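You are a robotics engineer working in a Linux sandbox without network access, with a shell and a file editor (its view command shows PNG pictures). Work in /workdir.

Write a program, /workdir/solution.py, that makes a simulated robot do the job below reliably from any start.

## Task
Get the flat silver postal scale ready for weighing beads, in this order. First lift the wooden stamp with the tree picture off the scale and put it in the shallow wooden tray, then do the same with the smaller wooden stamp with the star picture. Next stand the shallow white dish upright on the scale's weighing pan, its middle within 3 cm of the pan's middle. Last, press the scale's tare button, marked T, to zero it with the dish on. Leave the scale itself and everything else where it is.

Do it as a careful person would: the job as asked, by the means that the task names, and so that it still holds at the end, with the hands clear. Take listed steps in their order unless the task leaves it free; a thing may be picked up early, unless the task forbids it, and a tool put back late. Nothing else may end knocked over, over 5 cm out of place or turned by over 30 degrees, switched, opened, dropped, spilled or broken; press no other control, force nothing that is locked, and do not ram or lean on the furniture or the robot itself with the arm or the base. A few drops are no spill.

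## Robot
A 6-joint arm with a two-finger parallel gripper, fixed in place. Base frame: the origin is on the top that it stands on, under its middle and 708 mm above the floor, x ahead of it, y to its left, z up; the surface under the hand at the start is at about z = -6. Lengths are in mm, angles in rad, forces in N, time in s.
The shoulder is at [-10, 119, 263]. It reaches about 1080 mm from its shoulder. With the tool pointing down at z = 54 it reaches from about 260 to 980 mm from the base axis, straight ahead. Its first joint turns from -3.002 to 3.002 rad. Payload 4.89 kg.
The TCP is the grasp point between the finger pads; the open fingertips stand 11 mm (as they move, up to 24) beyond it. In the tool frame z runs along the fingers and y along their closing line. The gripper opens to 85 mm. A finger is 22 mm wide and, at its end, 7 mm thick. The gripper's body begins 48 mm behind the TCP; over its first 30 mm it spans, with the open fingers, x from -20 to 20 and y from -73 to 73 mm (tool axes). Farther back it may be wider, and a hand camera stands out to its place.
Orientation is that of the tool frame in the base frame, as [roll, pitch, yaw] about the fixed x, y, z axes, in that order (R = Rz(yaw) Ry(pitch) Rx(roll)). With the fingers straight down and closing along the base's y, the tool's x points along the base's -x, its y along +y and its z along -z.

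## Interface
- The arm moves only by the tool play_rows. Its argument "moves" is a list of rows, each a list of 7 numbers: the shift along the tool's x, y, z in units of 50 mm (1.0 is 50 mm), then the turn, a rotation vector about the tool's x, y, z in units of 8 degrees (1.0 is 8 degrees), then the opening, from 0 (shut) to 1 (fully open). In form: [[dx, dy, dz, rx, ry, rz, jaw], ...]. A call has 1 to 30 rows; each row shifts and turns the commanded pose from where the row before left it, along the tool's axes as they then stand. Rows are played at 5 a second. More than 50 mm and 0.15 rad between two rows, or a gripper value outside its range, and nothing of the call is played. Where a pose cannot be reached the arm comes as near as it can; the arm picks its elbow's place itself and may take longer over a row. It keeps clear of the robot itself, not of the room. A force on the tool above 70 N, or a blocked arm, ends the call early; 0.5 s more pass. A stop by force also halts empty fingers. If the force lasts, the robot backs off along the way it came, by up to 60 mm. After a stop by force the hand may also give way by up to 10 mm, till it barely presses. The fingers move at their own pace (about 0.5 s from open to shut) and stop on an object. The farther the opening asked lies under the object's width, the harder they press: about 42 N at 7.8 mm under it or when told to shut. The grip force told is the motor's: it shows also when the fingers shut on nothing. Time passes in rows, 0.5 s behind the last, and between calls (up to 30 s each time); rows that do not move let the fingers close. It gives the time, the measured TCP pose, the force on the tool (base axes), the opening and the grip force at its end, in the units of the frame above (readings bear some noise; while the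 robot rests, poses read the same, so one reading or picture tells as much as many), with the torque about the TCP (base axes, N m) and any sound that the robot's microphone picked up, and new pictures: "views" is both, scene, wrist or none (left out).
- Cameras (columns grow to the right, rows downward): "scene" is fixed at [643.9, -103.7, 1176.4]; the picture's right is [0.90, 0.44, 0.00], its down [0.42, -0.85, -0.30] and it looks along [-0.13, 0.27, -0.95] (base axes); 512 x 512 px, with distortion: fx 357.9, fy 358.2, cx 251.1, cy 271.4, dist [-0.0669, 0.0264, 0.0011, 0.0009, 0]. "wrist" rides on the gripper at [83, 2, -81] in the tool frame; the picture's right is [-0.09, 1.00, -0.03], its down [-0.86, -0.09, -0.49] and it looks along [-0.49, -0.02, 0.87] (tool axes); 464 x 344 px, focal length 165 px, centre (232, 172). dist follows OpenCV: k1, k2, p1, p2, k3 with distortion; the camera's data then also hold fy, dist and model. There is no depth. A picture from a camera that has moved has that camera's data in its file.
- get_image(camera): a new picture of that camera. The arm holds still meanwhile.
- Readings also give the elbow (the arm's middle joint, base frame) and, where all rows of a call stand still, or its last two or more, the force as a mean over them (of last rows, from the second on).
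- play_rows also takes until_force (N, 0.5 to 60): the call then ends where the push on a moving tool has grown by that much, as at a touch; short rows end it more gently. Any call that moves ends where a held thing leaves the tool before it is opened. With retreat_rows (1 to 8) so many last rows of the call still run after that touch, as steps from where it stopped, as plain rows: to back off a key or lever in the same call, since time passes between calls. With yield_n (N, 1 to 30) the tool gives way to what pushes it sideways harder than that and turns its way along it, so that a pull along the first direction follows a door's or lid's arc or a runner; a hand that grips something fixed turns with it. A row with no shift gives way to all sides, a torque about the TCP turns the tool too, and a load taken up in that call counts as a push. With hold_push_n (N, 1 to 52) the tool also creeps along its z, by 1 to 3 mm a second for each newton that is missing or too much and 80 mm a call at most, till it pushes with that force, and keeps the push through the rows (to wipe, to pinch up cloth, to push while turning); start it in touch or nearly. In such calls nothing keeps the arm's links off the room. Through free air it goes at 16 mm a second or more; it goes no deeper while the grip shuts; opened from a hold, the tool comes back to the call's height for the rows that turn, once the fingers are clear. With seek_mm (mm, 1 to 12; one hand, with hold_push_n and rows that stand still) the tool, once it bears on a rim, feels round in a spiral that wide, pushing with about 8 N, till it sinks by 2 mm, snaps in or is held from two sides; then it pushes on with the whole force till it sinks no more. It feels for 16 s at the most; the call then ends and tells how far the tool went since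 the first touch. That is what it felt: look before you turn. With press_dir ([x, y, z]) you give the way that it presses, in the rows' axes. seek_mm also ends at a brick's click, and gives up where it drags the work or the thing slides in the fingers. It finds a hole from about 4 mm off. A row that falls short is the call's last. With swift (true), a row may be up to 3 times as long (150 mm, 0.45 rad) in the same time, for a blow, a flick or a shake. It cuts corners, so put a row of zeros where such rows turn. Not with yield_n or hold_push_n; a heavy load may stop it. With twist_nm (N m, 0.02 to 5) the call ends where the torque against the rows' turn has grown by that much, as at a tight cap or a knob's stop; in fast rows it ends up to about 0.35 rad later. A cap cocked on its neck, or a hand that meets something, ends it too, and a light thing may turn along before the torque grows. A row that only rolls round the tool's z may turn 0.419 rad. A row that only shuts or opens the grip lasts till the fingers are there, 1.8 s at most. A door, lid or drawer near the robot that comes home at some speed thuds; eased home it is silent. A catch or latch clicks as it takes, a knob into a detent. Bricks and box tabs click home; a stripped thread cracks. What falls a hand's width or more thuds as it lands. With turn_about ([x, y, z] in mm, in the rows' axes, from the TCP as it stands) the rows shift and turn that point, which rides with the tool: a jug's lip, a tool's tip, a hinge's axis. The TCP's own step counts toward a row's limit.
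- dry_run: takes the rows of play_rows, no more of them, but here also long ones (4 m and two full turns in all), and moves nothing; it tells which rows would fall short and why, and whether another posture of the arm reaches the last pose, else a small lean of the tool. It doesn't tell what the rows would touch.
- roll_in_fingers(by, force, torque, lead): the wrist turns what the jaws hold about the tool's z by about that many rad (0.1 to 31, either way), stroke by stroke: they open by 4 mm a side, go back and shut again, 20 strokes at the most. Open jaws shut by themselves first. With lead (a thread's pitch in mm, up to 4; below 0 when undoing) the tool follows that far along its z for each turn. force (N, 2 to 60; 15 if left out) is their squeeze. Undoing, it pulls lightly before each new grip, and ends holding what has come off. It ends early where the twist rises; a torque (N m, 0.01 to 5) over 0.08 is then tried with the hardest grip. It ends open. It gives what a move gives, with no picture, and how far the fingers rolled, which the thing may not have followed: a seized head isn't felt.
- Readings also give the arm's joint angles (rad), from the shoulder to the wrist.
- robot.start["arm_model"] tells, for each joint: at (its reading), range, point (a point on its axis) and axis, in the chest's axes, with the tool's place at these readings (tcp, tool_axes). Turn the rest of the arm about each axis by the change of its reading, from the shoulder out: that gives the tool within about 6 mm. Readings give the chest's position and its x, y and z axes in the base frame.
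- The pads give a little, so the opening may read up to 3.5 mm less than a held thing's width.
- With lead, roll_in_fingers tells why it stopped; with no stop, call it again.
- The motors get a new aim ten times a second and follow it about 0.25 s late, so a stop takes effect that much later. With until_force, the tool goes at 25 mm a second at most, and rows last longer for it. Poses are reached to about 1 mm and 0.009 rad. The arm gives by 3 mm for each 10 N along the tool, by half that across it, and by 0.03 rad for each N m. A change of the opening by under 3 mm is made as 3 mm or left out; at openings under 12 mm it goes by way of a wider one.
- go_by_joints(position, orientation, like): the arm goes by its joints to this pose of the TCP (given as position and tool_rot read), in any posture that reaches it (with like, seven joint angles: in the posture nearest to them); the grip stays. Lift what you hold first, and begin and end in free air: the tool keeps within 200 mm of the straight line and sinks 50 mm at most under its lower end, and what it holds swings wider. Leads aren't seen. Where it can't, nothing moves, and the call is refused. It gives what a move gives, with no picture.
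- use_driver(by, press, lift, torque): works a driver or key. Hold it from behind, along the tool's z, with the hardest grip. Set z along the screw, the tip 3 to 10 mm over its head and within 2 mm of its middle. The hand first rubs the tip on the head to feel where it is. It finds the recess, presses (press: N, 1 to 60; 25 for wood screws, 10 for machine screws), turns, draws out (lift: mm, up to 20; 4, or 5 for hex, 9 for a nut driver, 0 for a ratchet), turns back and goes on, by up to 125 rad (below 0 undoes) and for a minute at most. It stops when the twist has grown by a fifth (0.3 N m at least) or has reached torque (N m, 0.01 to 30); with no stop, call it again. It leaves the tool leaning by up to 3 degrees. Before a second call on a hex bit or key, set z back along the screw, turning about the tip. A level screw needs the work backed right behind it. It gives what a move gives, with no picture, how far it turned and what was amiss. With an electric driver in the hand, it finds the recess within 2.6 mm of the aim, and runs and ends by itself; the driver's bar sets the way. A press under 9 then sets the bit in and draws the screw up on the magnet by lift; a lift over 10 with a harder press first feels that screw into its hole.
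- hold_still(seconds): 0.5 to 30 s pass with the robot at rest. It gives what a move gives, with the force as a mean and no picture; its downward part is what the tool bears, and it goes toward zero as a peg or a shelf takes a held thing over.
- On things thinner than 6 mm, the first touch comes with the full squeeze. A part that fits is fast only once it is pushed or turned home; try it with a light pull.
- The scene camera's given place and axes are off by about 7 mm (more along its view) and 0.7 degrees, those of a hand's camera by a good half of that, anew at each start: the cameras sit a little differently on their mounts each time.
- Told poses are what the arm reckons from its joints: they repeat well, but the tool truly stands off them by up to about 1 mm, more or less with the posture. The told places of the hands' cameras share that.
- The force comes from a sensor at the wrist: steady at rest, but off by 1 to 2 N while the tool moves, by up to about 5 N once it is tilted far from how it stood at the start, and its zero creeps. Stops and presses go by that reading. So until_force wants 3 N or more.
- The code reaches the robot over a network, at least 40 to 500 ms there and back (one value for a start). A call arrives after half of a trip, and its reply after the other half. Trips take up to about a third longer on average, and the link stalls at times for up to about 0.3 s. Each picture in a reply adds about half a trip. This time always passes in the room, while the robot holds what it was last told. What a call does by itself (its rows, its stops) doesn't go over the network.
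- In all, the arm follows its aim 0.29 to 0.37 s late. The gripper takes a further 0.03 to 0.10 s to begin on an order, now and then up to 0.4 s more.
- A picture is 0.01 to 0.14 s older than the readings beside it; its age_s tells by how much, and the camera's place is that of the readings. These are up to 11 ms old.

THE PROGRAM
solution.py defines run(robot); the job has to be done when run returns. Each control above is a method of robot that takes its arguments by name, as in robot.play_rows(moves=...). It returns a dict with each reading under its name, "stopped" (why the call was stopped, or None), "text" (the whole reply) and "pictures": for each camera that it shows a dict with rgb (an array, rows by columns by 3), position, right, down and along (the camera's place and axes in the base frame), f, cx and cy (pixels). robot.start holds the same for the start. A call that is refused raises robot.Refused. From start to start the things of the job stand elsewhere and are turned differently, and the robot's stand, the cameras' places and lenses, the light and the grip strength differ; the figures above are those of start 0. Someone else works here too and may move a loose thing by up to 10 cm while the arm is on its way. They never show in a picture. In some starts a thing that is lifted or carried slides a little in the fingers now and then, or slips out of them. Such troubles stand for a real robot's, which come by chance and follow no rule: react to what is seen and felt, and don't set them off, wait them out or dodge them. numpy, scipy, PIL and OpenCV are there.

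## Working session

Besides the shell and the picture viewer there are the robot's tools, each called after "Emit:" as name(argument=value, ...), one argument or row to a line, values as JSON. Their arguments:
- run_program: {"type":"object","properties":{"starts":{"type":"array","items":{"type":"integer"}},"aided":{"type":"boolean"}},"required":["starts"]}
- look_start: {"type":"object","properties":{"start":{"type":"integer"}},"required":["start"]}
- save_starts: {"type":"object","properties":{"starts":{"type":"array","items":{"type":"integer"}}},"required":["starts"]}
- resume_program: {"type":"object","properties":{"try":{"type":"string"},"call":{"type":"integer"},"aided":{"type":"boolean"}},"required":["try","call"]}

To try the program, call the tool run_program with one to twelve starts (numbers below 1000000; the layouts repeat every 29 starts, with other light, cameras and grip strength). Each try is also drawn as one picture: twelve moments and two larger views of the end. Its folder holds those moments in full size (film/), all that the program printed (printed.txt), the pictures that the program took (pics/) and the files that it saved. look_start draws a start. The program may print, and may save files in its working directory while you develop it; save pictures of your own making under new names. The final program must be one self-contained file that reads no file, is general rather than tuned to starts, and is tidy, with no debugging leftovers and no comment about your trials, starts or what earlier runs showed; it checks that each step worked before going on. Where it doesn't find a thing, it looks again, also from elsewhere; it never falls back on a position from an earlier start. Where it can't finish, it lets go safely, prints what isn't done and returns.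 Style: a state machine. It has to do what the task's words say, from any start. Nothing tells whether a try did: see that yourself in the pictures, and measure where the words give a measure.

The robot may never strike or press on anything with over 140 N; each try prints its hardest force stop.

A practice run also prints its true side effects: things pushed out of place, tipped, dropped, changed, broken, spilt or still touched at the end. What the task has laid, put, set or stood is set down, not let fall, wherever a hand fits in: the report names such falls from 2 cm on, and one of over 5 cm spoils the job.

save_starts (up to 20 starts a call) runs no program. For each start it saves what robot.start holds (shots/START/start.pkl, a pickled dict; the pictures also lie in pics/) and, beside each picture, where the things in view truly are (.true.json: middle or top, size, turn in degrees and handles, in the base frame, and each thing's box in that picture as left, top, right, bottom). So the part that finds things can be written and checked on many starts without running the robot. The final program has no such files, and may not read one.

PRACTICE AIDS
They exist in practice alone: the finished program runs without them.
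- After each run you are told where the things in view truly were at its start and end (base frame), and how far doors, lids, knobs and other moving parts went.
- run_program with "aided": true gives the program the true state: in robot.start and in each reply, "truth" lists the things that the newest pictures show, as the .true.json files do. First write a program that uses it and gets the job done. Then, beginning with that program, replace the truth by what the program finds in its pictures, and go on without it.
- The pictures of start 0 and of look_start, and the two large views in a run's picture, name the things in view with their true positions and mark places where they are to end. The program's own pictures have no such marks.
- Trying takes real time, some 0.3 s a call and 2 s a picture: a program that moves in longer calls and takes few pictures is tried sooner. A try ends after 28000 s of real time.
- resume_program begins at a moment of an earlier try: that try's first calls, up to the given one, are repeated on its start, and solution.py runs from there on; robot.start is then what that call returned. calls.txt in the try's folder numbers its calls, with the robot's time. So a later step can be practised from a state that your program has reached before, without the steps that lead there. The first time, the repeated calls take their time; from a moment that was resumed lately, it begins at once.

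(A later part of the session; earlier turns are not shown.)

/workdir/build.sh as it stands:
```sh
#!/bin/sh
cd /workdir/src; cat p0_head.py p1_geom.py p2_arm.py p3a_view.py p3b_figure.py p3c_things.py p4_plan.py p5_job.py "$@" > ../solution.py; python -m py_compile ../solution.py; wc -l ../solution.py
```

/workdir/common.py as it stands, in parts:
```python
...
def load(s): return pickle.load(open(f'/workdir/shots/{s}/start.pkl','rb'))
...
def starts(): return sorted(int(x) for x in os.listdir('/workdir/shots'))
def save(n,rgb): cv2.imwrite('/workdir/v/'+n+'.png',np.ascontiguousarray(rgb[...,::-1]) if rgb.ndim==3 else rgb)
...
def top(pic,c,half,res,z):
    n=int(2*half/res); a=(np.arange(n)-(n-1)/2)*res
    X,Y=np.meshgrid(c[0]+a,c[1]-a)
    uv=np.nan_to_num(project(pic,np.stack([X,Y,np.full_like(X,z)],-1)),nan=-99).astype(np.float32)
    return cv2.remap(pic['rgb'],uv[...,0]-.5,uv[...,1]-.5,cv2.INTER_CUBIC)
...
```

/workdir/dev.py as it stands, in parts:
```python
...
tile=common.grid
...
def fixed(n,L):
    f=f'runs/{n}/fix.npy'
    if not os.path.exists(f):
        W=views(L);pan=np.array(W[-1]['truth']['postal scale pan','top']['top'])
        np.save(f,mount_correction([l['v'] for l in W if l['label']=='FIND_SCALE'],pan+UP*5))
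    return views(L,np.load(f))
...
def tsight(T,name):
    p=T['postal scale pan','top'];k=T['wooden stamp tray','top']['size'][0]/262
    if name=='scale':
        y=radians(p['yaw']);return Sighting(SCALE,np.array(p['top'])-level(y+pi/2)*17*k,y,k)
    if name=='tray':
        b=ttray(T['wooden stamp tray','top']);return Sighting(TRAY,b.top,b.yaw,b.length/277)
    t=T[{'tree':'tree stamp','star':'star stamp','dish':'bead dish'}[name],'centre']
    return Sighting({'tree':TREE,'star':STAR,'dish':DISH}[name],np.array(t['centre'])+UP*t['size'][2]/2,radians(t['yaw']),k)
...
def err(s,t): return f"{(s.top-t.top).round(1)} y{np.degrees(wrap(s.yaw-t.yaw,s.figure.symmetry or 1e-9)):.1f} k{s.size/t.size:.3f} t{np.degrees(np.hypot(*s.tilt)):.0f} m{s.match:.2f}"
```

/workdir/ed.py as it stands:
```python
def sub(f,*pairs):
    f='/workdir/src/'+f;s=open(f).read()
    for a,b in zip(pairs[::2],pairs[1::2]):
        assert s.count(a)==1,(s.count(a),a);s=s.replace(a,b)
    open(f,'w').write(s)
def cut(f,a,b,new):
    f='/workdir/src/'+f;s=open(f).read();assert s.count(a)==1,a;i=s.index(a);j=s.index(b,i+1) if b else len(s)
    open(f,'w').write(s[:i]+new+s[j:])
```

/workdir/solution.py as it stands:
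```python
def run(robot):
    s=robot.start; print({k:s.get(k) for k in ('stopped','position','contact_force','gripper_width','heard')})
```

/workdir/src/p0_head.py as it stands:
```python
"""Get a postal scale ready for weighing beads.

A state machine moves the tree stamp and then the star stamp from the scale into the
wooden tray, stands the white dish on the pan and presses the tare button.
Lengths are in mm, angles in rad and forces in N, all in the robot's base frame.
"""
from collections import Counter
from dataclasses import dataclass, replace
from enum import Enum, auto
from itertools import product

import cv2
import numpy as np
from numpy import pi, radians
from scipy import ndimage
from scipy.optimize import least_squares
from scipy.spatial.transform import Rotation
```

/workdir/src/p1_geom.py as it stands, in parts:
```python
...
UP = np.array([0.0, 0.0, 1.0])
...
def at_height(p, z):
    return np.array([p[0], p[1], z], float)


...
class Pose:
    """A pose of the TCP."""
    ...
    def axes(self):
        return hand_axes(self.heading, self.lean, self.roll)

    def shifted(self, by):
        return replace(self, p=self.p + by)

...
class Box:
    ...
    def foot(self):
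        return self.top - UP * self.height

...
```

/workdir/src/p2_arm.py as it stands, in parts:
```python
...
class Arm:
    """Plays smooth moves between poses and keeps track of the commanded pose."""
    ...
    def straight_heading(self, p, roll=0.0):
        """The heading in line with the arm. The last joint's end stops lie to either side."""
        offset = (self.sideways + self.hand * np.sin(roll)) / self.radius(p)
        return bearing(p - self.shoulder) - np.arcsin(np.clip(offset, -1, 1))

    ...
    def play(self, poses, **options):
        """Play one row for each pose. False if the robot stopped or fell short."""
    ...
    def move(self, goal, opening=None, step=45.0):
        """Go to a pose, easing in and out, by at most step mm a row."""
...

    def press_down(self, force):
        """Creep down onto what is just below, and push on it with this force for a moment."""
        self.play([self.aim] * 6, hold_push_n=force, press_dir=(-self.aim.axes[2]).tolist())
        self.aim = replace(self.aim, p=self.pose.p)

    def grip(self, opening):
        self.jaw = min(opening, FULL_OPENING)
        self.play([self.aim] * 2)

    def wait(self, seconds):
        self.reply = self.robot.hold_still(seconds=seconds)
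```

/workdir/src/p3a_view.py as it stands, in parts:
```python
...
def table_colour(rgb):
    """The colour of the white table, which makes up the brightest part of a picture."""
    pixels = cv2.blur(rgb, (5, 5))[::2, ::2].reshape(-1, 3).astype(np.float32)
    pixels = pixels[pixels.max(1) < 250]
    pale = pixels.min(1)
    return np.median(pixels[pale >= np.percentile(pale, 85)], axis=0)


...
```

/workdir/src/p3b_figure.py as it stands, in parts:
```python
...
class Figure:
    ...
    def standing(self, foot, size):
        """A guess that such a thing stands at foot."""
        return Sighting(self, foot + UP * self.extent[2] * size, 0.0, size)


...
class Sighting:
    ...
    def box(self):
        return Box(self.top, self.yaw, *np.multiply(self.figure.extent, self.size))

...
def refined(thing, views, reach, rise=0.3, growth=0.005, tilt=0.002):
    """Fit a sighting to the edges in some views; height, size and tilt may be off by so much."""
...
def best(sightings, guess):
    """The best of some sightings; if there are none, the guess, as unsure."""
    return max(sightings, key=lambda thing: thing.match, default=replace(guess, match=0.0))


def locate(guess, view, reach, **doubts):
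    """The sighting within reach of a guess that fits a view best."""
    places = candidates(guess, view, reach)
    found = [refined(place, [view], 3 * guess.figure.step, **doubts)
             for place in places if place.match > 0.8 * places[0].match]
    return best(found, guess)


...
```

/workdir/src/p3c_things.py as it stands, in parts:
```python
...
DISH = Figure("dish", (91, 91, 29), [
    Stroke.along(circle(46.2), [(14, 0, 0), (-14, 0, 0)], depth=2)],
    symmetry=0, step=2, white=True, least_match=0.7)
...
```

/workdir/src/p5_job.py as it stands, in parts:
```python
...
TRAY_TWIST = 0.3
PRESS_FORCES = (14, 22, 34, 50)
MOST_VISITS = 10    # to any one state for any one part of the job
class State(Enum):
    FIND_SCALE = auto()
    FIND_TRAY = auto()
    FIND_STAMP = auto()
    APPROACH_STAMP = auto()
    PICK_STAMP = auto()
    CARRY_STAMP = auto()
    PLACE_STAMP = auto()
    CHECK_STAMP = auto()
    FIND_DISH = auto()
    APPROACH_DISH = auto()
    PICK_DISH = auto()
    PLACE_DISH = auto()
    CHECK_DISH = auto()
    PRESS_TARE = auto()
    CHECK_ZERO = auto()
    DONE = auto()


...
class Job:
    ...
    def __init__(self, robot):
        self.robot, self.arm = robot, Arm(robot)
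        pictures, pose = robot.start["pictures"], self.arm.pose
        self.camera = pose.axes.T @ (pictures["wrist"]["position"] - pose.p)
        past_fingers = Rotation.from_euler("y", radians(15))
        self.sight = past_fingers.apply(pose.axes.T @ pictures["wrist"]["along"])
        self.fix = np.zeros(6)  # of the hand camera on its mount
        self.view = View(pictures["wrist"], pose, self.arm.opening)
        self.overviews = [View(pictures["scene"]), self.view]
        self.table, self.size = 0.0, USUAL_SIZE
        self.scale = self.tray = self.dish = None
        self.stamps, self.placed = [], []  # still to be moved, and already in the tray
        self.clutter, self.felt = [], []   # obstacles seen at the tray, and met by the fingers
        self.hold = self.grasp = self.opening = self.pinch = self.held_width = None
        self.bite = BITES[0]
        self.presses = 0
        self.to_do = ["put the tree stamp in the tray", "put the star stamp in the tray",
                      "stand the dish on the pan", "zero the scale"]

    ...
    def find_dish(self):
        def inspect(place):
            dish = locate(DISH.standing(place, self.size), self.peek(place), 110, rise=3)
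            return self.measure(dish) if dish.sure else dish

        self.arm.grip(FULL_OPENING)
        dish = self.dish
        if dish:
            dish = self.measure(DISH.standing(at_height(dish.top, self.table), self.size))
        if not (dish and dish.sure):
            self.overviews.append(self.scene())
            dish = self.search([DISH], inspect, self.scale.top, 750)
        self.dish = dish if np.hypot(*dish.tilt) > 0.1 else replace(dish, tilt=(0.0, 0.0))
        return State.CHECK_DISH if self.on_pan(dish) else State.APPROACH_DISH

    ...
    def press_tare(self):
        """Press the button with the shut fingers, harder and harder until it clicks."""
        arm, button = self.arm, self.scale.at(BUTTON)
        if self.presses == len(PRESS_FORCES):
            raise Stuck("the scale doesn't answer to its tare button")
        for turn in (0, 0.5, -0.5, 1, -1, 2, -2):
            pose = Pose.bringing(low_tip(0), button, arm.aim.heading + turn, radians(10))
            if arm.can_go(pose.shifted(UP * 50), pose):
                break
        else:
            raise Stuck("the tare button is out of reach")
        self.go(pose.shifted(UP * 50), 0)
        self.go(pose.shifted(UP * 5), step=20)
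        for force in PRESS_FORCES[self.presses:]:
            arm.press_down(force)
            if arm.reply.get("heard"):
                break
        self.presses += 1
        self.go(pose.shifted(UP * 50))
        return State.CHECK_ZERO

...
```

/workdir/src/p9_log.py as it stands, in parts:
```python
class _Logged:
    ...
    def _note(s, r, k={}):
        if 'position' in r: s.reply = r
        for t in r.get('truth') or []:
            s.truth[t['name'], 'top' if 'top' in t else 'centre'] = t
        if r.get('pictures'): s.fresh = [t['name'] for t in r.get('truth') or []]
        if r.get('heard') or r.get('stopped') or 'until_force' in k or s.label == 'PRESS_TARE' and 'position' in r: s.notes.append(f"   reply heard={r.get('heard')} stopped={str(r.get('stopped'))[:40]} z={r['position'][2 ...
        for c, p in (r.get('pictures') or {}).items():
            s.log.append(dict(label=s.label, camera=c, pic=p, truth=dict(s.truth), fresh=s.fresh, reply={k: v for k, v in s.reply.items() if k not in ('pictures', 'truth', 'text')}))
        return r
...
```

Emit:
resume_program(
  try="021_start1006",
  call=78,
)

```text
start 1006: the program ran to its end; ended at 155 s after 0 calls; force stops 0; side effects: the hand isn't clear of bead dish; picture: runs/024_start1006/film.png
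truly, at the start (base frame, mm): tree stamp middle [430.0, -13.0, 21.0], turned 143.0 degrees; wooden stamp tray top [836.0, 625.0, -2.0], turned -9.0 degrees; star stamp middle [552.0, 8.0, 21.0], turned 94.0 degrees; bead dish middle [207.0, 117.0, 7.0], turned 5.0 degrees; postal scale pan top [494.0, 34.0, 10.0], turned -12.0 degrees; postal scale tare button middle [525.0, -75.0, 11.0], slid to -0.0 (shut 0.0, open 2.0); joy stamp middle [401.0, 382.0, 9.0], turned -66.0 degrees; humbug stamp middle [360.0, 414.0, 7.0], turned -116.0 degrees; brown chipboard tag middle [568.0, 260.0, -7.0], turned -34.0 degrees; red ink pad lid middle [579.0, 410.0, 6.0], turned -10.0 degrees; gingerbread stamp middle [378.0, 495.0, 33.0], turned -104.0 degrees; red ink pad middle [579.0, 410.0, 0.0], turned -10.0 degrees; holly stamp middle [367.0, 487.0, 10.0], turned -64.0 degrees; small cellophane bag middle [406.0, 517.0, 8.0]; bauble stamp middle [408.0, 546.0, 10.0], turned -12.0 degrees; large cellophane bag middle [184.0, 356.0, 11.0]
truly, at the end (base frame, mm): tree stamp middle [898.0, 626.0, 9.0], turned 137.0 degrees; wooden stamp tray top [836.0, 625.0, -2.0], turned -9.0 degrees; star stamp middle [795.0, 613.0, 9.0], turned 139.0 degrees; bead dish middle [207.0, 117.0, 7.0], turned 5.0 degrees; postal scale pan top [494.0, 34.0, 10.0], turned -12.0 degrees; postal scale tare button middle [525.0, -75.0, 11.0], slid to -0.0 (shut 0.0, open 2.0); postal scale middle [491.0, 17.0, 1.0], turned -12.0 degrees; white wrapping paper middle [159.0, 343.0, 12.0]; large cellophane bag middle [184.0, 356.0, 11.0]; paper gift bag middle [163.0, 356.0, 5.0]; joy stamp middle [401.0, 382.0, 9.0], turned -66.0 degrees; humbug stamp middle [360.0, 414.0, 7.0], turned -116.0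 degrees; brown chipboard tag middle [568.0, 260.0, -7.0], turned -34.0 degrees; glass craft board middle [216.0, 477.0, -5.0], turned -4.0 degrees; gingerbread stamp middle [378.0, 495.0, 33.0], turned -104.0 degrees
truly, parts that move: postal scale tare button slides from 0 (shut) to 2 (open) mm: -0 at the start, -0 to -0 on the way, -0 at the end; video light switch turns from -12 (shut) to 12 (open) degrees: 12 at the start, 12 to 12 on the way, 12 at the end
{'stopped': None, 'position': [244.1, 89.4, 26.4], 'contact_force': [0.1, -1.3, -0.5], 'gripper_width': 30.0, 'heard': None}
```

Emit:
resume_program(
  try="021_start1006",
  call=79,
)

```text
start 1006: the program ran to its end; ended at 157 s after 0 calls; force stops 0; side effects: bead dish is still touched; picture: runs/025_start1006/film.png
truly, at the start (base frame, mm): tree stamp middle [430.0, -13.0, 21.0], turned 143.0 degrees; wooden stamp tray top [836.0, 625.0, -2.0], turned -9.0 degrees; star stamp middle [552.0, 8.0, 21.0], turned 94.0 degrees; bead dish middle [207.0, 117.0, 7.0], turned 5.0 degrees; postal scale pan top [494.0, 34.0, 10.0], turned -12.0 degrees; postal scale tare button middle [525.0, -75.0, 11.0], slid to -0.0 (shut 0.0, open 2.0); joy stamp middle [401.0, 382.0, 9.0], turned -66.0 degrees; humbug stamp middle [360.0, 414.0, 7.0], turned -116.0 degrees; brown chipboard tag middle [568.0, 260.0, -7.0], turned -34.0 degrees; red ink pad lid middle [579.0, 410.0, 6.0], turned -10.0 degrees; gingerbread stamp middle [378.0, 495.0, 33.0], turned -104.0 degrees; red ink pad middle [579.0, 410.0, 0.0], turned -10.0 degrees; holly stamp middle [367.0, 487.0, 10.0], turned -64.0 degrees; small cellophane bag middle [406.0, 517.0, 8.0]; bauble stamp middle [408.0,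 546.0, 10.0], turned -12.0 degrees; large cellophane bag middle [184.0, 356.0, 11.0]
truly, at the end (base frame, mm): tree stamp middle [898.0, 626.0, 9.0], turned 137.0 degrees; wooden stamp tray top [836.0, 625.0, -2.0], turned -9.0 degrees; star stamp middle [795.0, 613.0, 9.0], turned 139.0 degrees; bead dish middle [209.0, 120.0, 11.0], turned -1.0 degrees; postal scale pan top [494.0, 34.0, 10.0], turned -12.0 degrees; postal scale tare button middle [525.0, -75.0, 11.0], slid to -0.0 (shut 0.0, open 2.0); postal scale middle [491.0, 17.0, 1.0], turned -12.0 degrees; white wrapping paper middle [159.0, 343.0, 12.0]; large cellophane bag middle [184.0, 356.0, 11.0]; paper gift bag middle [163.0, 356.0, 5.0]; joy stamp middle [401.0, 382.0, 9.0], turned -66.0 degrees; humbug stamp middle [360.0, 414.0, 7.0], turned -116.0 degrees; brown chipboard tag middle [568.0, 260.0, -7.0], turned -34.0 degrees; glass craft board middle [216.0, 477.0, -5.0], turned -4.0 degrees; gingerbread stamp middle [378.0, 495.0, 33.0], turned -104.0 degrees
truly, parts that move: postal scale tare button slides from 0 (shut) to 2 (open) mm: -0 at the start, -0 to -0 on the way, -0 at the end
{'stopped': None, 'position': [244.5, 89.4, 27.4], 'contact_force': [-0.3, -1.7, 3.1], 'gripper_width': 7.2, 'heard': None}
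```

Emit:
resume_program(
  try="021_start1013",
  call=99,
)

```text
start 1013: the program ran to its end; ended at 167 s after 0 calls; force stops 0; side effects: bead dish is still touched; picture: runs/026_start1013/film.png
truly, at the start (base frame, mm): tree stamp middle [469.0, -406.0, 22.0], turned 7.0 degrees; wooden stamp tray top [1063.0, -109.0, 0.0], turned 45.0 degrees; star stamp middle [406.0, -442.0, 22.0], turned -160.0 degrees; bead dish middle [240.0, -270.0, 9.0], turned -144.0 degrees; postal scale pan top [457.0, -396.0, 11.0], turned -61.0 degrees; postal scale tare button middle [399.0, -488.0, 12.0], slid to -0.0 (shut 0.0, open 2.0); postal scale middle [443.0, -405.0, 3.0], turned -61.0 degrees
truly, at the end (base frame, mm): tree stamp middle [1090.0, -57.0, 11.0], turned 7.0 degrees; wooden stamp tray top [1063.0, -109.0, 0.0], turned 45.0 degrees; star stamp middle [1050.0, -143.0, 11.0], turned -179.0 degrees; bead dish middle [237.0, -271.0, 12.0], turned -142.0 degrees; postal scale pan top [457.0, -396.0, 11.0], turned -61.0 degrees; postal scale middle [443.0, -405.0, 3.0], turned -61.0 degrees; white wrapping paper middle [395.0, 51.0, 1.0]; large cellophane bag middle [420.0, 43.0, -22.0]; paper gift bag middle [406.0, 59.0, 3.0]; brown chipboard tag middle [655.0, -218.0, -5.0], turned -49.0 degrees
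truly, parts that move: postal scale tare button slides from 0 (shut) to 2 (open) mm: -0 at the start, -0 to -0 on the way, -0 at the end; mailing box right flap turns from 0 (shut) to 106 (open) degrees: 106 at the start, 106 to 106 on the way, 106 at the end; video light switch turns from -12 (shut) to 12 (open) degrees: 12 at the start, 12 to 12 on the way, 12 at the end
{'stopped': None, 'position': [282.6, -288.3, 32.8], 'contact_force': [-0.3, -2.6, -0.1], 'gripper_width': 6.0, 'heard': None}
```

Emit:
resume_program(
  try="021_start1006",
  call=84,
)

```text
start 1006: the program ran to its end; ended at 168 s after 0 calls; force stops 0; side effects: bead dish is still touched; picture: runs/027_start1006/film.png
truly, at the start (base frame, mm): tree stamp middle [430.0, -13.0, 21.0], turned 143.0 degrees; wooden stamp tray top [836.0, 625.0, -2.0], turned -9.0 degrees; star stamp middle [552.0, 8.0, 21.0], turned 94.0 degrees; bead dish middle [207.0, 117.0, 7.0], turned 5.0 degrees; postal scale pan top [494.0, 34.0, 10.0], turned -12.0 degrees; postal scale tare button middle [525.0, -75.0, 11.0], slid to -0.0 (shut 0.0, open 2.0); joy stamp middle [401.0, 382.0, 9.0], turned -66.0 degrees; humbug stamp middle [360.0, 414.0, 7.0], turned -116.0 degrees; brown chipboard tag middle [568.0, 260.0, -7.0], turned -34.0 degrees; red ink pad lid middle [579.0, 410.0, 6.0], turned -10.0 degrees; gingerbread stamp middle [378.0, 495.0, 33.0], turned -104.0 degrees; red ink pad middle [579.0, 410.0, 0.0], turned -10.0 degrees; holly stamp middle [367.0, 487.0, 10.0], turned -64.0 degrees; small cellophane bag middle [406.0, 517.0, 8.0]; bauble stamp middle [408.0, 546.0, 10.0], turned -12.0 degrees; large cellophane bag middle [184.0, 356.0, 11.0]
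truly, at the end (base frame, mm): tree stamp middle [898.0, 626.0, 9.0], turned 137.0 degrees; wooden stamp tray top [836.0, 625.0, -2.0], turned -9.0 degrees; star stamp middle [795.0, 613.0, 9.0], turned 139.0 degrees; bead dish middle [494.0, 35.0, 27.0], turned -11.0 degrees; postal scale pan top [494.0, 34.0, 10.0], turned -12.0 degrees; postal scale tare button middle [525.0, -75.0, 11.0], slid to -0.0 (shut 0.0, open 2.0); postal scale middle [491.0, 17.0, 1.0], turned -12.0 degrees; brown chipboard tag middle [568.0, 260.0, -7.0], turned -34.0 degrees; cream chipboard tag middle [727.0, 304.0, -7.0], turned -13.0 degrees; ink mixing tile middle [856.0, 171.0, -4.0], turned 39.0 degrees; joy stamp middle [401.0, 382.0, 9.0], turned -66.0 degrees; red ink pad lid middle [579.0, 410.0, 6.0], turned -10.0 degrees; red ink pad middle [579.0, 410.0, 0.0], turned -10.0 degrees
truly, parts that move: postal scale tare button slides from 0 (shut) to 2 (open) mm: -0 at the start, -0 to -0 on the way, -0 at the end
{'stopped': "stopped in row 14: the force on the tool changed by as much as was asked; the commanded pose now lies on the row's line, as far along as the tool got", 'position': [522.5, -3.7, 45.7], 'contact_force': [0.4, -1.8, -1.4], 'gripper_width': 6.9, 'heard': None}
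```

```bash
cd /workdir && cat src/p0_head.py src/p1_geom.py src/p2_arm.py > solution.py && cat >> solution.py <<'E'
def run(robot):
    arm=Arm(robot); p=np.array([779.,-80,86])
    arm.move(Pose(p,arm.straight_heading(p)+0.3,radians(42)),0)
    s=arm.reply; print({k:s.get(k) for k in ('stopped','position','contact_force','gripper_width','heard')})
E
```

```text
(no output)
```

Emit:
resume_program(
  try="021_start1013",
  call=30,
)

```text
start 1013: the program ran to its end; ended at 59 s after 1 calls; force stops 0; side effects: stamp tree was dropped, not set down; tree stamp was let fall 7 cm into its place; picture: runs/028_start1013/film.png
truly, at the start (base frame, mm): tree stamp middle [469.0, -406.0, 22.0], turned 7.0 degrees; wooden stamp tray top [1063.0, -109.0, 0.0], turned 45.0 degrees; star stamp middle [406.0, -442.0, 22.0], turned -160.0 degrees; bead dish middle [240.0, -270.0, 9.0], turned -144.0 degrees; postal scale pan top [457.0, -396.0, 11.0], turned -61.0 degrees; postal scale tare button middle [399.0, -488.0, 12.0], slid to -0.0 (shut 0.0, open 2.0); postal scale middle [443.0, -405.0, 3.0], turned -61.0 degrees
truly, at the end (base frame, mm): tree stamp middle [618.0, -263.0, 6.0], turned 39.0 degrees; wooden stamp tray top [1063.0, -109.0, 0.0], turned 45.0 degrees; star stamp middle [406.0, -442.0, 22.0], turned -160.0 degrees; bead dish middle [240.0, -270.0, 9.0], turned -144.0 degrees; postal scale pan top [457.0, -396.0, 11.0], turned -61.0 degrees; brown chipboard tag middle [658.0, -215.0, -5.0], turned -51.0 degrees; red ink pad lid middle [760.0, -183.0, 8.0], turned -74.0 degrees; red ink pad middle [760.0, -183.0, 2.0], turned -74.0 degrees; cream chipboard tag middle [786.0, -338.0, -5.0], turned -25.0 degrees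; gingerbread stamp middle [689.0, -44.0, 12.0], turned -88.0 degrees; ink mixing tile middle [744.0, -451.0, -2.0], turned -31.0 degrees; small cellophane bag middle [680.0, 25.0, 8.0]; postal scale middle [443.0, -405.0, 3.0], turned -61.0 degrees; green ink pad lid middle [896.0, -251.0, 8.0], turned -8.0 degrees; green ink pad middle [896.0, -251.0, 2.0], turned -8.0 degrees; holly stamp middle [645.0, 37.0, 8.0], turned -100.0 degrees
truly, parts that move: postal scale tare button slides from 0 (shut) to 2 (open) mm: -0 at the start, -0 to -0 on the way, -0 at the end; mailing box front flap turns from 0 (shut) to 116 (open) degrees: 116 at the start, 116 to 116 on the way, 116 at the end; mailing box right flap turns from 0 (shut) to 106 (open) degrees: 106 at the start, 106 to 106 on the way, 106 at the end
{'stopped': 'stopped in row 8: the held thing left the tool; the commanded pose is now the measured one', 'position': [635.3, -230.0, 86.7], 'contact_force': [-1.5, 1.7, 2.5], 'gripper_width': 0.0, 'heard': None}
```

```bash
cd /workdir && cat > solution.py <<'E'
def run(robot):
    print(robot.start['text'][:900])
E
for f in runs/01[2-9]*/notes.txt; do awk '/^PRESS_TARE/{s=1;n=0;next} s&&/^[A-Z]/{s=0} s{n++; if(n==2) z=substr($0,index($0,"z=")+2,4); if(n>2&&$0!~/heard=None stopped=None z=[7-9]/) print z, $0}' $f; done | cut -c1-130 | sed 's/reply heard=//' | head -40
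```

```text
46.1    click stopped=None z=39.6 F=[-2.  3. 10.] w=0.0
41.3    None stopped=None z=35.5 F=[-2.  4. 10.] w=0.0
41.7    click stopped=None z=34.6 F=[-3.  6. 16.] w=0.0
43.1    click stopped=None z=33.6 F=[-0.  4. 12.] w=0.0
48.6    click stopped=None z=42.1 F=[ 1. -1. 13.] w=0.0
45.6    click stopped=None z=38.1 F=[-3.  5. 14.] w=0.0
42.1    click stopped=None z=34.7 F=[-2.  4. 13.] w=0.0
45.8    click stopped=None z=39.5 F=[-2.  4. 12.] w=0.0
43.2    click stopped=None z=36.6 F=[-3.  1. 14.] w=0.0
43.1    click stopped=None z=36.2 F=[-2.  1. 13.] w=0.0
45.1    click stopped=None z=38.2 F=[-1.  1. 14.] w=0.0
```

Emit:
resume_program(
  try="021_start1013",
  call=116,
)

```text
start 1013: the program ran to its end; ended at 192 s after 0 calls; force stops 1, the hardest at 70 N; side effects: scale tare is still touched; picture: runs/029_start1013/film.png
truly, at the start (base frame, mm): tree stamp middle [469.0, -406.0, 22.0], turned 7.0 degrees; wooden stamp tray top [1063.0, -109.0, 0.0], turned 45.0 degrees; star stamp middle [406.0, -442.0, 22.0], turned -160.0 degrees; bead dish middle [240.0, -270.0, 9.0], turned -144.0 degrees; postal scale pan top [457.0, -396.0, 11.0], turned -61.0 degrees; postal scale tare button middle [399.0, -488.0, 12.0], slid to -0.0 (shut 0.0, open 2.0); postal scale middle [443.0, -405.0, 3.0], turned -61.0 degrees
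truly, at the end (base frame, mm): tree stamp middle [1090.0, -57.0, 11.0], turned 7.0 degrees; wooden stamp tray top [1063.0, -109.0, 0.0], turned 45.0 degrees; star stamp middle [1050.0, -143.0, 11.0], turned -179.0 degrees; bead dish middle [456.0, -397.0, 26.0], turned -109.0 degrees; postal scale pan top [457.0, -396.0, 11.0], turned -61.0 degrees; postal scale middle [443.0, -405.0, 3.0], turned -61.0 degrees; ink mixing tile middle [744.0, -451.0, -2.0], turned -31.0 degrees; brown chipboard tag middle [655.0, -218.0, -5.0], turned -49.0 degrees; cream chipboard tag middle [786.0, -338.0, -5.0], turned -25.0 degrees
truly, parts that move: postal scale tare button slides from 0 (shut) to 2 (open) mm: -0 at the start, -0 to -0 on the way, -0 at the end
t: 192.2
position: [397.3, -481.2, 37.5]
tool_rot: [3.14, -0.174, 1.702]
contact_force: [-0.1, -2.1, 1.8]
mean force: [-1.03, 0.29, 4.51]
moment: [0.1, -0.11, -0.02]
gripper_width: 0.0
gripper_force: 65.4
joint angles: [-1.208, 0.67, 0.0, 1.787, 2.286, 1.529, 0.229]
elbow: [160.0, -243.9, 596.1]
joints allow a turn about the tool's z of: [2.793, -3.142]
chest position: [-0.1, 0.0, 262.9]
chest axes: [[1.0, 0.0, 0.0], [0.0, 1.0, 0.0], [0.0, 0.0, 1.0]]
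heard: click
stops so far: 1, the hardest at 70 N
stopped in row 5: the force on the tool passed its limit at 70 N (the readings are from after the stop); the commanded pose is now the measured one
```

```bash
cd /workdir && cat src/p0_head.py src/p1_geom.py src/p2_arm.py > solution.py && cat >> solution.py <<'E'
def run(robot):
    arm=Arm(robot); arm.jaw=0
    down=-arm.aim.axes[2]/50
    def rows(ds): return [[*(down*d),0,0,0,0] for d in ds]
    def show(n,s): print(n,str(s['stopped'])[:18],s['position'][2],s['contact_force'],s.get('heard'))
    show('s',robot.start)
    show('a',robot.play_rows(moves=rows([1,1])))
    for depth in (5,7,9,12,15):
        show(depth,robot.play_rows(moves=rows([depth/20]*20+[0,0])))
        robot.play_rows(moves=rows([-depth/3]*3))
    for f in (40,28,20):
        s=robot.play_rows(moves=rows([9/20]*20+[0,0]+[-3]*3),until_force=f); show(f,s)
        if s['stopped']: break
E
```

```text
(no output)
```

Emit:
resume_program(
  try="021_start1013",
  call=115,
)

```text
start 1013: the program ran to its end; ended at 242 s after 14 calls; force stops 0; side effects: the hand isn't clear of scale tare; picture: runs/030_start1013/film.png
truly, at the start (base frame, mm): tree stamp middle [469.0, -406.0, 22.0], turned 7.0 degrees; wooden stamp tray top [1063.0, -109.0, 0.0], turned 45.0 degrees; star stamp middle [406.0, -442.0, 22.0], turned -160.0 degrees; bead dish middle [240.0, -270.0, 9.0], turned -144.0 degrees; postal scale pan top [457.0, -396.0, 11.0], turned -61.0 degrees; postal scale tare button middle [399.0, -488.0, 12.0], slid to -0.0 (shut 0.0, open 2.0); postal scale middle [443.0, -405.0, 3.0], turned -61.0 degrees
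truly, at the end (base frame, mm): tree stamp middle [1090.0, -57.0, 11.0], turned 7.0 degrees; wooden stamp tray top [1063.0, -109.0, 0.0], turned 45.0 degrees; star stamp middle [1050.0, -143.0, 11.0], turned -179.0 degrees; bead dish middle [456.0, -397.0, 26.0], turned -113.0 degrees; postal scale pan top [457.0, -396.0, 11.0], turned -61.0 degrees; postal scale middle [443.0, -405.0, 3.0], turned -61.0 degrees; ink mixing tile middle [744.0, -451.0, -2.0], turned -31.0 degrees; brown chipboard tag middle [655.0, -218.0, -5.0], turned -49.0 degrees; cream chipboard tag middle [786.0, -338.0, -5.0], turned -25.0 degrees
truly, parts that move: postal scale tare button slides from 0 (shut) to 2 (open) mm: -0 at the start, -0 to -0 on the way, -0 at the end
s None 43.7 [-0.5, -0.8, 0.3] None
a None 42.1 [-0.4, -0.9, 0.0] None
5 None 38.9 [-0.4, -0.9, 1.0] None
7 None 37.8 [-0.8, -0.4, 1.7] click
9 None 37.0 [0.1, -0.8, 2.5] click
12 None 36.5 [-1.7, 2.1, 8.4] click
15 None 36.7 [-2.8, 4.3, 16.5] click
40 None 46.6 [-0.4, -0.7, -0.4] click
28 None 46.8 [-0.5, -0.7, -0.3] None
20 None 48.2 [0.0, -0.5, -0.4] None
```

```bash
cd /workdir && cat src/p0_head.py src/p1_geom.py src/p2_arm.py > solution.py && cat >> solution.py <<'E'
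def run(robot):
    arm=Arm(robot); arm.jaw=0
    def show(n,s): print(n,str(s['stopped'])[:18],s['position'],s['contact_force'],s.get('heard'))
    p=arm.aim
    for n in range(7):
        arm.play([arm.aim.shifted(-UP * 0.6 * i) for i in range(1, 6)]); show(n,arm.reply)
    print(arm.move(p.shifted(UP*45))); show('up',arm.reply); print(p.p,arm.aim.p)
E
```

```text
(no output)
```

Emit:
resume_program(
  try="021_start1013",
  call=115,
)

```text
start 1013: the program ran to its end; ended at 205 s after 8 calls; force stops 0; side effects: none; picture: runs/031_start1013/film.png
truly, at the start (base frame, mm): tree stamp middle [469.0, -406.0, 22.0], turned 7.0 degrees; wooden stamp tray top [1063.0, -109.0, 0.0], turned 45.0 degrees; star stamp middle [406.0, -442.0, 22.0], turned -160.0 degrees; bead dish middle [240.0, -270.0, 9.0], turned -144.0 degrees; postal scale pan top [457.0, -396.0, 11.0], turned -61.0 degrees; postal scale tare button middle [399.0, -488.0, 12.0], slid to -0.0 (shut 0.0, open 2.0); postal scale middle [443.0, -405.0, 3.0], turned -61.0 degrees
truly, at the end (base frame, mm): tree stamp middle [1090.0, -57.0, 11.0], turned 7.0 degrees; wooden stamp tray top [1063.0, -109.0, 0.0], turned 45.0 degrees; star stamp middle [1050.0, -143.0, 11.0], turned -179.0 degrees; bead dish middle [456.0, -397.0, 26.0], turned -113.0 degrees; postal scale pan top [457.0, -396.0, 11.0], turned -61.0 degrees; postal scale tare button middle [399.0, -488.0, 12.0], slid to -0.0 (shut 0.0, open 2.0); postal scale middle [443.0, -405.0, 3.0], turned -61.0 degrees; ink mixing tile middle [744.0, -451.0, -2.0], turned -31.0 degrees; brown chipboard tag middle [655.0, -218.0, -5.0], turned -49.0 degrees; cream chipboard tag middle [786.0, -338.0,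 -5.0], turned -25.0 degrees
truly, parts that move: postal scale tare button slides from 0 (shut) to 2 (open) mm: -0 at the start, -0 to 1.8 on the way, -0 at the end
0 None [397.4, -480.5, 41.2] [-0.9, -0.9, 0.3] None
1 None [397.5, -480.5, 38.5] [-0.5, -1.1, 0.8] None
2 None [397.4, -480.7, 37.0] [-0.7, 1.0, 5.6] click
3 None [397.4, -480.7, 36.7] [-2.0, 3.2, 13.7] None
4 None [397.4, -480.7, 36.6] [-2.8, 5.4, 19.4] None
5 None [397.4, -480.7, 36.6] [-3.8, 7.7, 26.8] None
6 None [397.4, -480.7, 36.6] [-4.8, 10.1, 35.1] None
False
up None [397.2, -480.5, 75.2] [-0.3, -0.5, -0.3] None
[ 397.4 -480.6   43.7] [ 397.2 -480.5   75.2]
```

```bash
cd /workdir && cat > t_flat.py <<'E'
from dev import *
from multiprocessing import Pool
warnings.simplefilter('ignore');cv2.setNumThreads(1)
def one(n):
    L=pickle.load(open(f'runs/{n}/log.pkl','rb'));W=fixed(n,L);out=[]
    for i,l in enumerate(W):
        if l['label']=='FIND_DISH' and i+1<len(W) and W[i+1]['label']!='FIND_DISH':
            V=[W[i-1]['v'],l['v']];t=tsight(l['truth'],'dish');sc=tsight(l['truth'],'scale');table=sc.box.foot[2]
            guess=DISH.standing(at_height(t.top,table),t.size)
            found=[locate(replace(guess,top=guess.top+UP*r),v,120,rise=6,tilt=0.05) for v in V for r in (0,15)]
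            found=[refined(x,V,8,rise=8,growth=0.01,tilt=0.1) for x in found]
            lo=best([x for x in found if -6<x.box.foot[2]-table<32],guess)
            fl=best([refined(DISH.standing(at_height(lo.top,z),t.size),V,6) for z in (table,sc.top[2])],guess)
            out.append(f"{n[1:3]}_{n[9:]} T{l['truth']['bead dish','centre'].get('tilt')} z{t.box.foot[2]-table:.0f} {err(lo,t)} | {err(fl,t)}".replace(' y0.0','').replace(' y-0.0',''))
    return out
N=[f.split('/')[1] for p in sys.argv[1:] for f in sorted(glob.glob(f'runs/{p}/log.pkl'))]
with Pool(os.cpu_count()) as p:
    for o in p.map(one,N):
        for x in o: print(x)
E
nproc; OMP_NUM_THREADS=1 python t_flat.py '01[3-9]*' '022*'
```

```text
2
13_18 T0 z0 [ 0.4  0.1 -0.7] k0.999 t1 m0.92 | [ 0.1 -0.  -0.2] k1.000 t0 m0.91
13_19 T0 z-0 [ 1.8 -0.6  2.3] k1.000 t0 m0.84 | [ 1.4 -0.5  0.4] k1.000 t0 m0.88
13_20 T0 z-1 [-1.2  0.5  1.3] k1.000 t2 m0.83 | [-1.3 -0.   0.7] k1.000 t0 m0.86
13_21 T0 z-0 [0.  0.  0.1] k1.000 t0 m0.00 | [0.  0.  0.1] k1.000 t0 m0.00
13_22 T0 z1 [-0.  -0.3 -0. ] k0.999 t1 m0.92 | [ 0.   0.1 -0.8] k1.000 t0 m0.95
13_23 T0 z-0 [-0.1 -0.3  1. ] k1.000 t0 m0.95 | [-0.2 -0.2  0.5] k1.000 t0 m0.95
13_4 T0 z-0 [-0.1 -0.1 -0.4] k1.000 t1 m0.96 | [-0.1 -0.3  0.2] k1.000 t0 m0.94
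13_7 T0 z1 [-0.5  0.7  0.7] k1.000 t2 m0.88 | [-0.9  1.2 -0.4] k1.000 t0 m0.92
14_1 T0 z-0 [ 1.  -0.5  0.8] k1.000 t2 m0.94 | [ 0.8 -0.2  0.5] k1.000 t0 m0.95
14_10 T0 z1 [ 0.4  1.4 -3.6] k1.000 t3 m0.92 | [ 0.2  0.9 -1.1] k1.000 t0 m0.87
14_15 T0 z0 [0.8 0.4 0.4] k1.000 t1 m0.98 | [ 0.8  0.3 -0. ] k1.000 t0 m0.99
14_21 T0 z-0 [-0.4  1.5 -4.3] k0.999 t3 m0.84 | [ 0.1  0.1 -0.1] k1.000 t0 m0.75
14_25 T0 z0 [-0.1  0.9 -0.9] k1.002 t2 m0.93 | [-0.4  0.8 -0.4] k1.002 t0 m0.93
14_5 T0 z0 [ 0.   0.  -0.2] k0.999 t1 m0.98 | [-0.1  0.1 -0.3] k1.000 t0 m0.98
14_50 T0 z-0 [ 0.9 -0.5 -0.5] k1.001 t3 m0.80 | [ 0.6 -0.3 -0.1] k1.002 t0 m0.80
14_8 T0 z1 [-0.1  0.3 -0.1] k1.001 t0 m0.99 | [-0.2  0.4 -0.7] k1.003 t0 m0.99
15_1 T0 z-0 [ 0.9 -0.4  1. ] k1.000 t1 m0.93 | [ 0.6 -0.1  0.5] k1.000 t0 m0.94
15_50 T0 z-0 [ 0.6  0.3 -3.4] k1.000 t6 m0.78 | [ 0.5 -0.3 -0. ] k1.002 t0 m0.79
16_11 T0 z1 [-0.2  0.4 -1.8] k0.999 t1 m0.96 | [-0.4  0.3 -0.9] k1.000 t0 m0.94
16_11 T0 z1 [-0.8  0.8 -0.8] k0.999 t0 m0.94 | [-0.9  0.8 -0.7] k1.000 t0 m0.93
16_13 T0 z1 [ 1.   0.1 -0.5] k0.999 t0 m0.99 | [ 1.   0.1 -0.8] k1.000 t0 m0.99
16_6 T0 z1 [-0.4  0.4 -0.7] k0.999 t0 m0.98 | [-0.5  0.4 -0.8] k1.000 t0 m0.98
16_6 T0 z1 [-0.3  0.3 -1.3] k1.000 t1 m0.99 | [-0.3  0.3 -0.9] k1.000 t0 m0.98
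16_6 T0 z1 [-0.1 -0.3 -0.5] k1.000 t0 m0.98 | [-0.2 -0.3 -0.7] k1.000 t0 m0.98
18_14 T0 z1 [ 1.   0.2 -1.1] k1.000 t1 m0.87 | [ 0.8  0.1 -0.7] k1.000 t0 m0.87
19_17 T0 z0 [-0.3 -0.9  1.8] k1.000 t0 m0.99 | [-0.5 -0.6  0.2] k0.999 t0 m0.99
19_17 T6 z2 [-1.   0.7  1.9] k1.000 t6 m0.99 | [-2.   3.5 -2.5] k1.001 t0 m0.79
19_24 T0 z1 [ 0.9 -0.2 -0.2] k1.000 t1 m0.96 | [ 0.7 -0.4 -0.6] k1.000 t0 m0.96
19_24 T0 z1 [ 0.4 -0.3 -0.6] k0.999 t1 m0.98 | [ 0.5 -0.4 -0.7] k1.000 t0 m0.96
19_27 T0 z0 [ 0.6  0.3 -0.5] k0.999 t1 m0.95 | [ 0.4  0.3 -0.5] k1.000 t0 m0.95
19_27 T0 z18 [ 0.8  0.5 -0.8] k1.001 t1 m0.90 | [ 0.8  0.4 -0.5] k1.001 t0 m0.90
19_28 T0 z0 [ 1.1  1.5 -2.4] k1.000 t3 m0.95 | [ 0.9  1.2 -0.5] k1.000 t0 m0.89
19_28 T0 z0 [ 1.3  1.6 -0.5] k0.999 t2 m0.98 | [ 1.1  1.4 -0.4] k1.000 t0 m0.97
22_1006 T0 z-1 [-0.9  0.3 -3.4] k0.997 t7 m0.89 | [-2.  -0.3  0.5] k1.000 t0 m0.69
22_1006 T0 z-1 [-1.1  0.  -4. ] k1.000 t5 m0.89 | [-0.3 -0.3  0.3] k1.000 t0 m0.81
22_1006 T0 z-1 [-1.2  0.2 -5. ] k1.000 t8 m0.88 | [-0.2 -0.4  0.4] k1.000 t0 m0.78
22_1013 T0 z0 [-0.3  0.4 -1.9] k1.000 t2 m0.93 | [-0.4  0.  -0.7] k1.000 t0 m0.91
```

```bash
cd /workdir && python - <<'E'
from ed import *
cut('p2_arm.py','    def press_down','    def grip','''    def press_down(self, force):
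        """Push down in small, slow steps, until something clicks or pushes back with this force."""
        limit = self.reply["contact_force"][2] + force
        for _ in range(12):
            poses = [self.aim.shifted(-UP * 0.6 * (i + 1)) for i in range(5)]
            self.play(poses)
            if self.reply["stopped"]:
                return
            self.aim = poses[-1]
            if self.reply.get("heard") or self.reply["contact_force"][2] > limit:
                return

''')
sub('p5_job.py','PRESS_FORCES = (14, 22, 34, 50)','PRESS_FORCES = (25, 35, 48)',
'''        """Press the button with the shut fingers, harder and harder until it clicks."""''','''        """Press the button with the shut fingers until it clicks."""''',
'''        for force in PRESS_FORCES[self.presses:]:
            arm.press_down(force)
            if arm.reply.get("heard"):
                break
''','''        arm.press_down(PRESS_FORCES[self.presses])
''',
'''        self.dish = dish if np.hypot(*dish.tilt) > 0.1 else replace(dish, tilt=(0.0, 0.0))
''','''        if dish.box.foot[2] < self.table + 4:  # too low to be propped up on anything
            dish = DISH.standing(at_height(dish.top, self.table), dish.size)
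        self.dish = dish
''')
E
./build.sh p9_log.py
```

```text
1509 ../solution.py
```

Emit:
save_starts(
  starts=[2000,2001,2002,2003,2004,2005,2006,2007,2008,2009,2010,2011,2012,2013,2014,2015,2016,2017,2018,2019],
)

```text
shots/2000: start.pkl, pics/000_scene.true.json, pics/000_wrist.true.json
shots/2001: start.pkl, pics/000_scene.true.json, pics/000_wrist.true.json
shots/2002: start.pkl, pics/000_scene.true.json, pics/000_wrist.true.json
shots/2003: start.pkl, pics/000_scene.true.json, pics/000_wrist.true.json
shots/2004: start.pkl, pics/000_scene.true.json, pics/000_wrist.true.json
shots/2005: start.pkl, pics/000_scene.true.json, pics/000_wrist.true.json
shots/2006: start.pkl, pics/000_scene.true.json, pics/000_wrist.true.json
shots/2007: start.pkl, pics/000_scene.true.json, pics/000_wrist.true.json
shots/2008: start.pkl, pics/000_scene.true.json, pics/000_wrist.true.json
shots/2009: start.pkl, pics/000_scene.true.json, pics/000_wrist.true.json
shots/2010: start.pkl, pics/000_scene.true.json, pics/000_wrist.true.json
shots/2011: start.pkl, pics/000_scene.true.json, pics/000_wrist.true.json
shots/2012: start.pkl, pics/000_scene.true.json, pics/000_wrist.true.json
shots/2013: start.pkl, pics/000_scene.true.json, pics/000_wrist.true.json
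shots/2014: start.pkl, pics/000_scene.true.json, pics/000_wrist.true.json
shots/2015: start.pkl, pics/000_scene.true.json, pics/000_wrist.true.json
shots/2016: start.pkl, pics/000_scene.true.json, pics/000_wrist.true.json
shots/2017: start.pkl, pics/000_scene.true.json, pics/000_wrist.true.json
shots/2018: start.pkl, pics/000_scene.true.json, pics/000_wrist.true.json
shots/2019: start.pkl, pics/000_scene.true.json, pics/000_wrist.true.json
```

Emit:
save_starts(
  starts=[2020,2021,2022,2023,2024,2025,2026,2027,2028,2029,2030,2031,2032,2033,2034,2035,2036,2037,2038,2039],
)

```text
shots/2020: start.pkl, pics/000_scene.true.json, pics/000_wrist.true.json
shots/2021: start.pkl, pics/000_scene.true.json, pics/000_wrist.true.json
shots/2022: start.pkl, pics/000_scene.true.json, pics/000_wrist.true.json
shots/2023: start.pkl, pics/000_scene.true.json, pics/000_wrist.true.json
shots/2024: start.pkl, pics/000_scene.true.json, pics/000_wrist.true.json
shots/2025: start.pkl, pics/000_scene.true.json, pics/000_wrist.true.json
shots/2026: start.pkl, pics/000_scene.true.json, pics/000_wrist.true.json
shots/2027: start.pkl, pics/000_scene.true.json, pics/000_wrist.true.json
shots/2028: start.pkl, pics/000_scene.true.json, pics/000_wrist.true.json
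shots/2029: start.pkl, pics/000_scene.true.json, pics/000_wrist.true.json
shots/2030: start.pkl, pics/000_scene.true.json, pics/000_wrist.true.json
shots/2031: start.pkl, pics/000_scene.true.json, pics/000_wrist.true.json
shots/2032: start.pkl, pics/000_scene.true.json, pics/000_wrist.true.json
shots/2033: start.pkl, pics/000_scene.true.json, pics/000_wrist.true.json
shots/2034: start.pkl, pics/000_scene.true.json, pics/000_wrist.true.json
shots/2035: start.pkl, pics/000_scene.true.json, pics/000_wrist.true.json
shots/2036: start.pkl, pics/000_scene.true.json, pics/000_wrist.true.json
shots/2037: start.pkl, pics/000_scene.true.json, pics/000_wrist.true.json
shots/2038: start.pkl, pics/000_scene.true.json, pics/000_wrist.true.json
shots/2039: start.pkl, pics/000_scene.true.json, pics/000_wrist.true.json
```

Emit:
save_starts(
  starts=[2040,2041,2042,2043,2044,2045,2046,2047,2048,2049,2050,2051,2052,2053,2054,2055,2056,2057,2058,2059],
)

```text
shots/2040: start.pkl, pics/000_scene.true.json, pics/000_wrist.true.json
shots/2041: start.pkl, pics/000_scene.true.json, pics/000_wrist.true.json
shots/2042: start.pkl, pics/000_scene.true.json, pics/000_wrist.true.json
shots/2043: start.pkl, pics/000_scene.true.json, pics/000_wrist.true.json
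shots/2044: start.pkl, pics/000_scene.true.json, pics/000_wrist.true.json
shots/2045: start.pkl, pics/000_scene.true.json, pics/000_wrist.true.json
shots/2046: start.pkl, pics/000_scene.true.json, pics/000_wrist.true.json
shots/2047: start.pkl, pics/000_scene.true.json, pics/000_wrist.true.json
shots/2048: start.pkl, pics/000_scene.true.json, pics/000_wrist.true.json
shots/2049: start.pkl, pics/000_scene.true.json, pics/000_wrist.true.json
shots/2050: start.pkl, pics/000_scene.true.json, pics/000_wrist.true.json
shots/2051: start.pkl, pics/000_scene.true.json, pics/000_wrist.true.json
shots/2052: start.pkl, pics/000_scene.true.json, pics/000_wrist.true.json
shots/2053: start.pkl, pics/000_scene.true.json, pics/000_wrist.true.json
shots/2054: start.pkl, pics/000_scene.true.json, pics/000_wrist.true.json
shots/2055: start.pkl, pics/000_scene.true.json, pics/000_wrist.true.json
shots/2056: start.pkl, pics/000_scene.true.json, pics/000_wrist.true.json
shots/2057: start.pkl, pics/000_scene.true.json, pics/000_wrist.true.json
shots/2058: start.pkl, pics/000_scene.true.json, pics/000_wrist.true.json
shots/2059: start.pkl, pics/000_scene.true.json, pics/000_wrist.true.json
```

```bash
cd /workdir && cat > t_ext.py <<'E'
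from dev import *
P={s:load(s)['pictures']['wrist']['rgb'] for s in starts()}
P[1006]=pickle.load(open('runs/022_start1006/log.pkl','rb'));P[1006]=[l for l in P[1006] if l['camera']=='wrist'][0]['pic']['rgb']
S={}
for s,im in P.items():
    g=im.mean(2).astype(np.float32);c=table_colour(im);b=cv2.GaussianBlur(g,(0,0),1.5)
    gr=lambda x:np.percentile(np.hypot(*np.gradient(x)),99.5)
    S[s]=dict(sat=(im.max(2)>=250).mean(),bright=np.percentile(g,90),rb=np.log(c[0]/c[2]),gm=np.log(c[1]**2/c[0]/c[2]),sharp=gr(g)/gr(b),noise=np.median(np.abs(g-b)))
pick=[]
for k in S[0]:
    o=sorted(S,key=lambda s:S[s][k]);print(k,[(s,round(float(S[s][k]),2)) for s in o[:4]+[o[len(o)//2]]+o[-4:]])
    pick+={'sat':o[-4:],'bright':o[:2],'rb':[o[0],o[-1]],'gm':[],'sharp':o[:2],'noise':o[-2:]}[k]
ims=[]
for s in pick:
    im=cv2.resize(P[s],(320,238));cv2.putText(im,str(s),(4,18),0,0.6,(255,0,0),2);ims.append(im)
save('a',tile(ims,4))
E
python t_ext.py
```

```text
sat [(4, 0.0), (8, 0.0), (14, 0.0), (18, 0.0), (2059, 0.0), (2027, 0.07), (0, 0.08), (2004, 0.12), (1006, 0.2)]
bright [(2025, 95.33), (2043, 113.67), (2058, 131.33), (2010, 133.67), (13, 176.33), (0, 239.0), (2027, 239.0), (2004, 245.67), (1006, 250.67)]
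rb [(29, -0.06), (28, -0.06), (2003, -0.05), (18, -0.05), (2045, 0.06), (174, 0.21), (2025, 0.25), (119, 0.25), (2058, 0.25)]
gm [(2000, -0.16), (2011, -0.14), (2057, -0.14), (32, -0.13), (7, 0.02), (36, 0.18), (2022, 0.18), (26, 0.18), (2025, 0.19)]
sharp [(2052, 1.53), (90, 1.55), (10, 1.56), (50, 1.57), (31, 2.06), (35, 2.88), (26, 2.88), (2002, 2.94), (2010, 2.96)]
noise [(28, 0.69), (2043, 0.73), (2057, 0.75), (18, 0.76), (2014, 1.27), (3, 2.09), (145, 2.11), (36, 2.12), (6, 2.18)]
```

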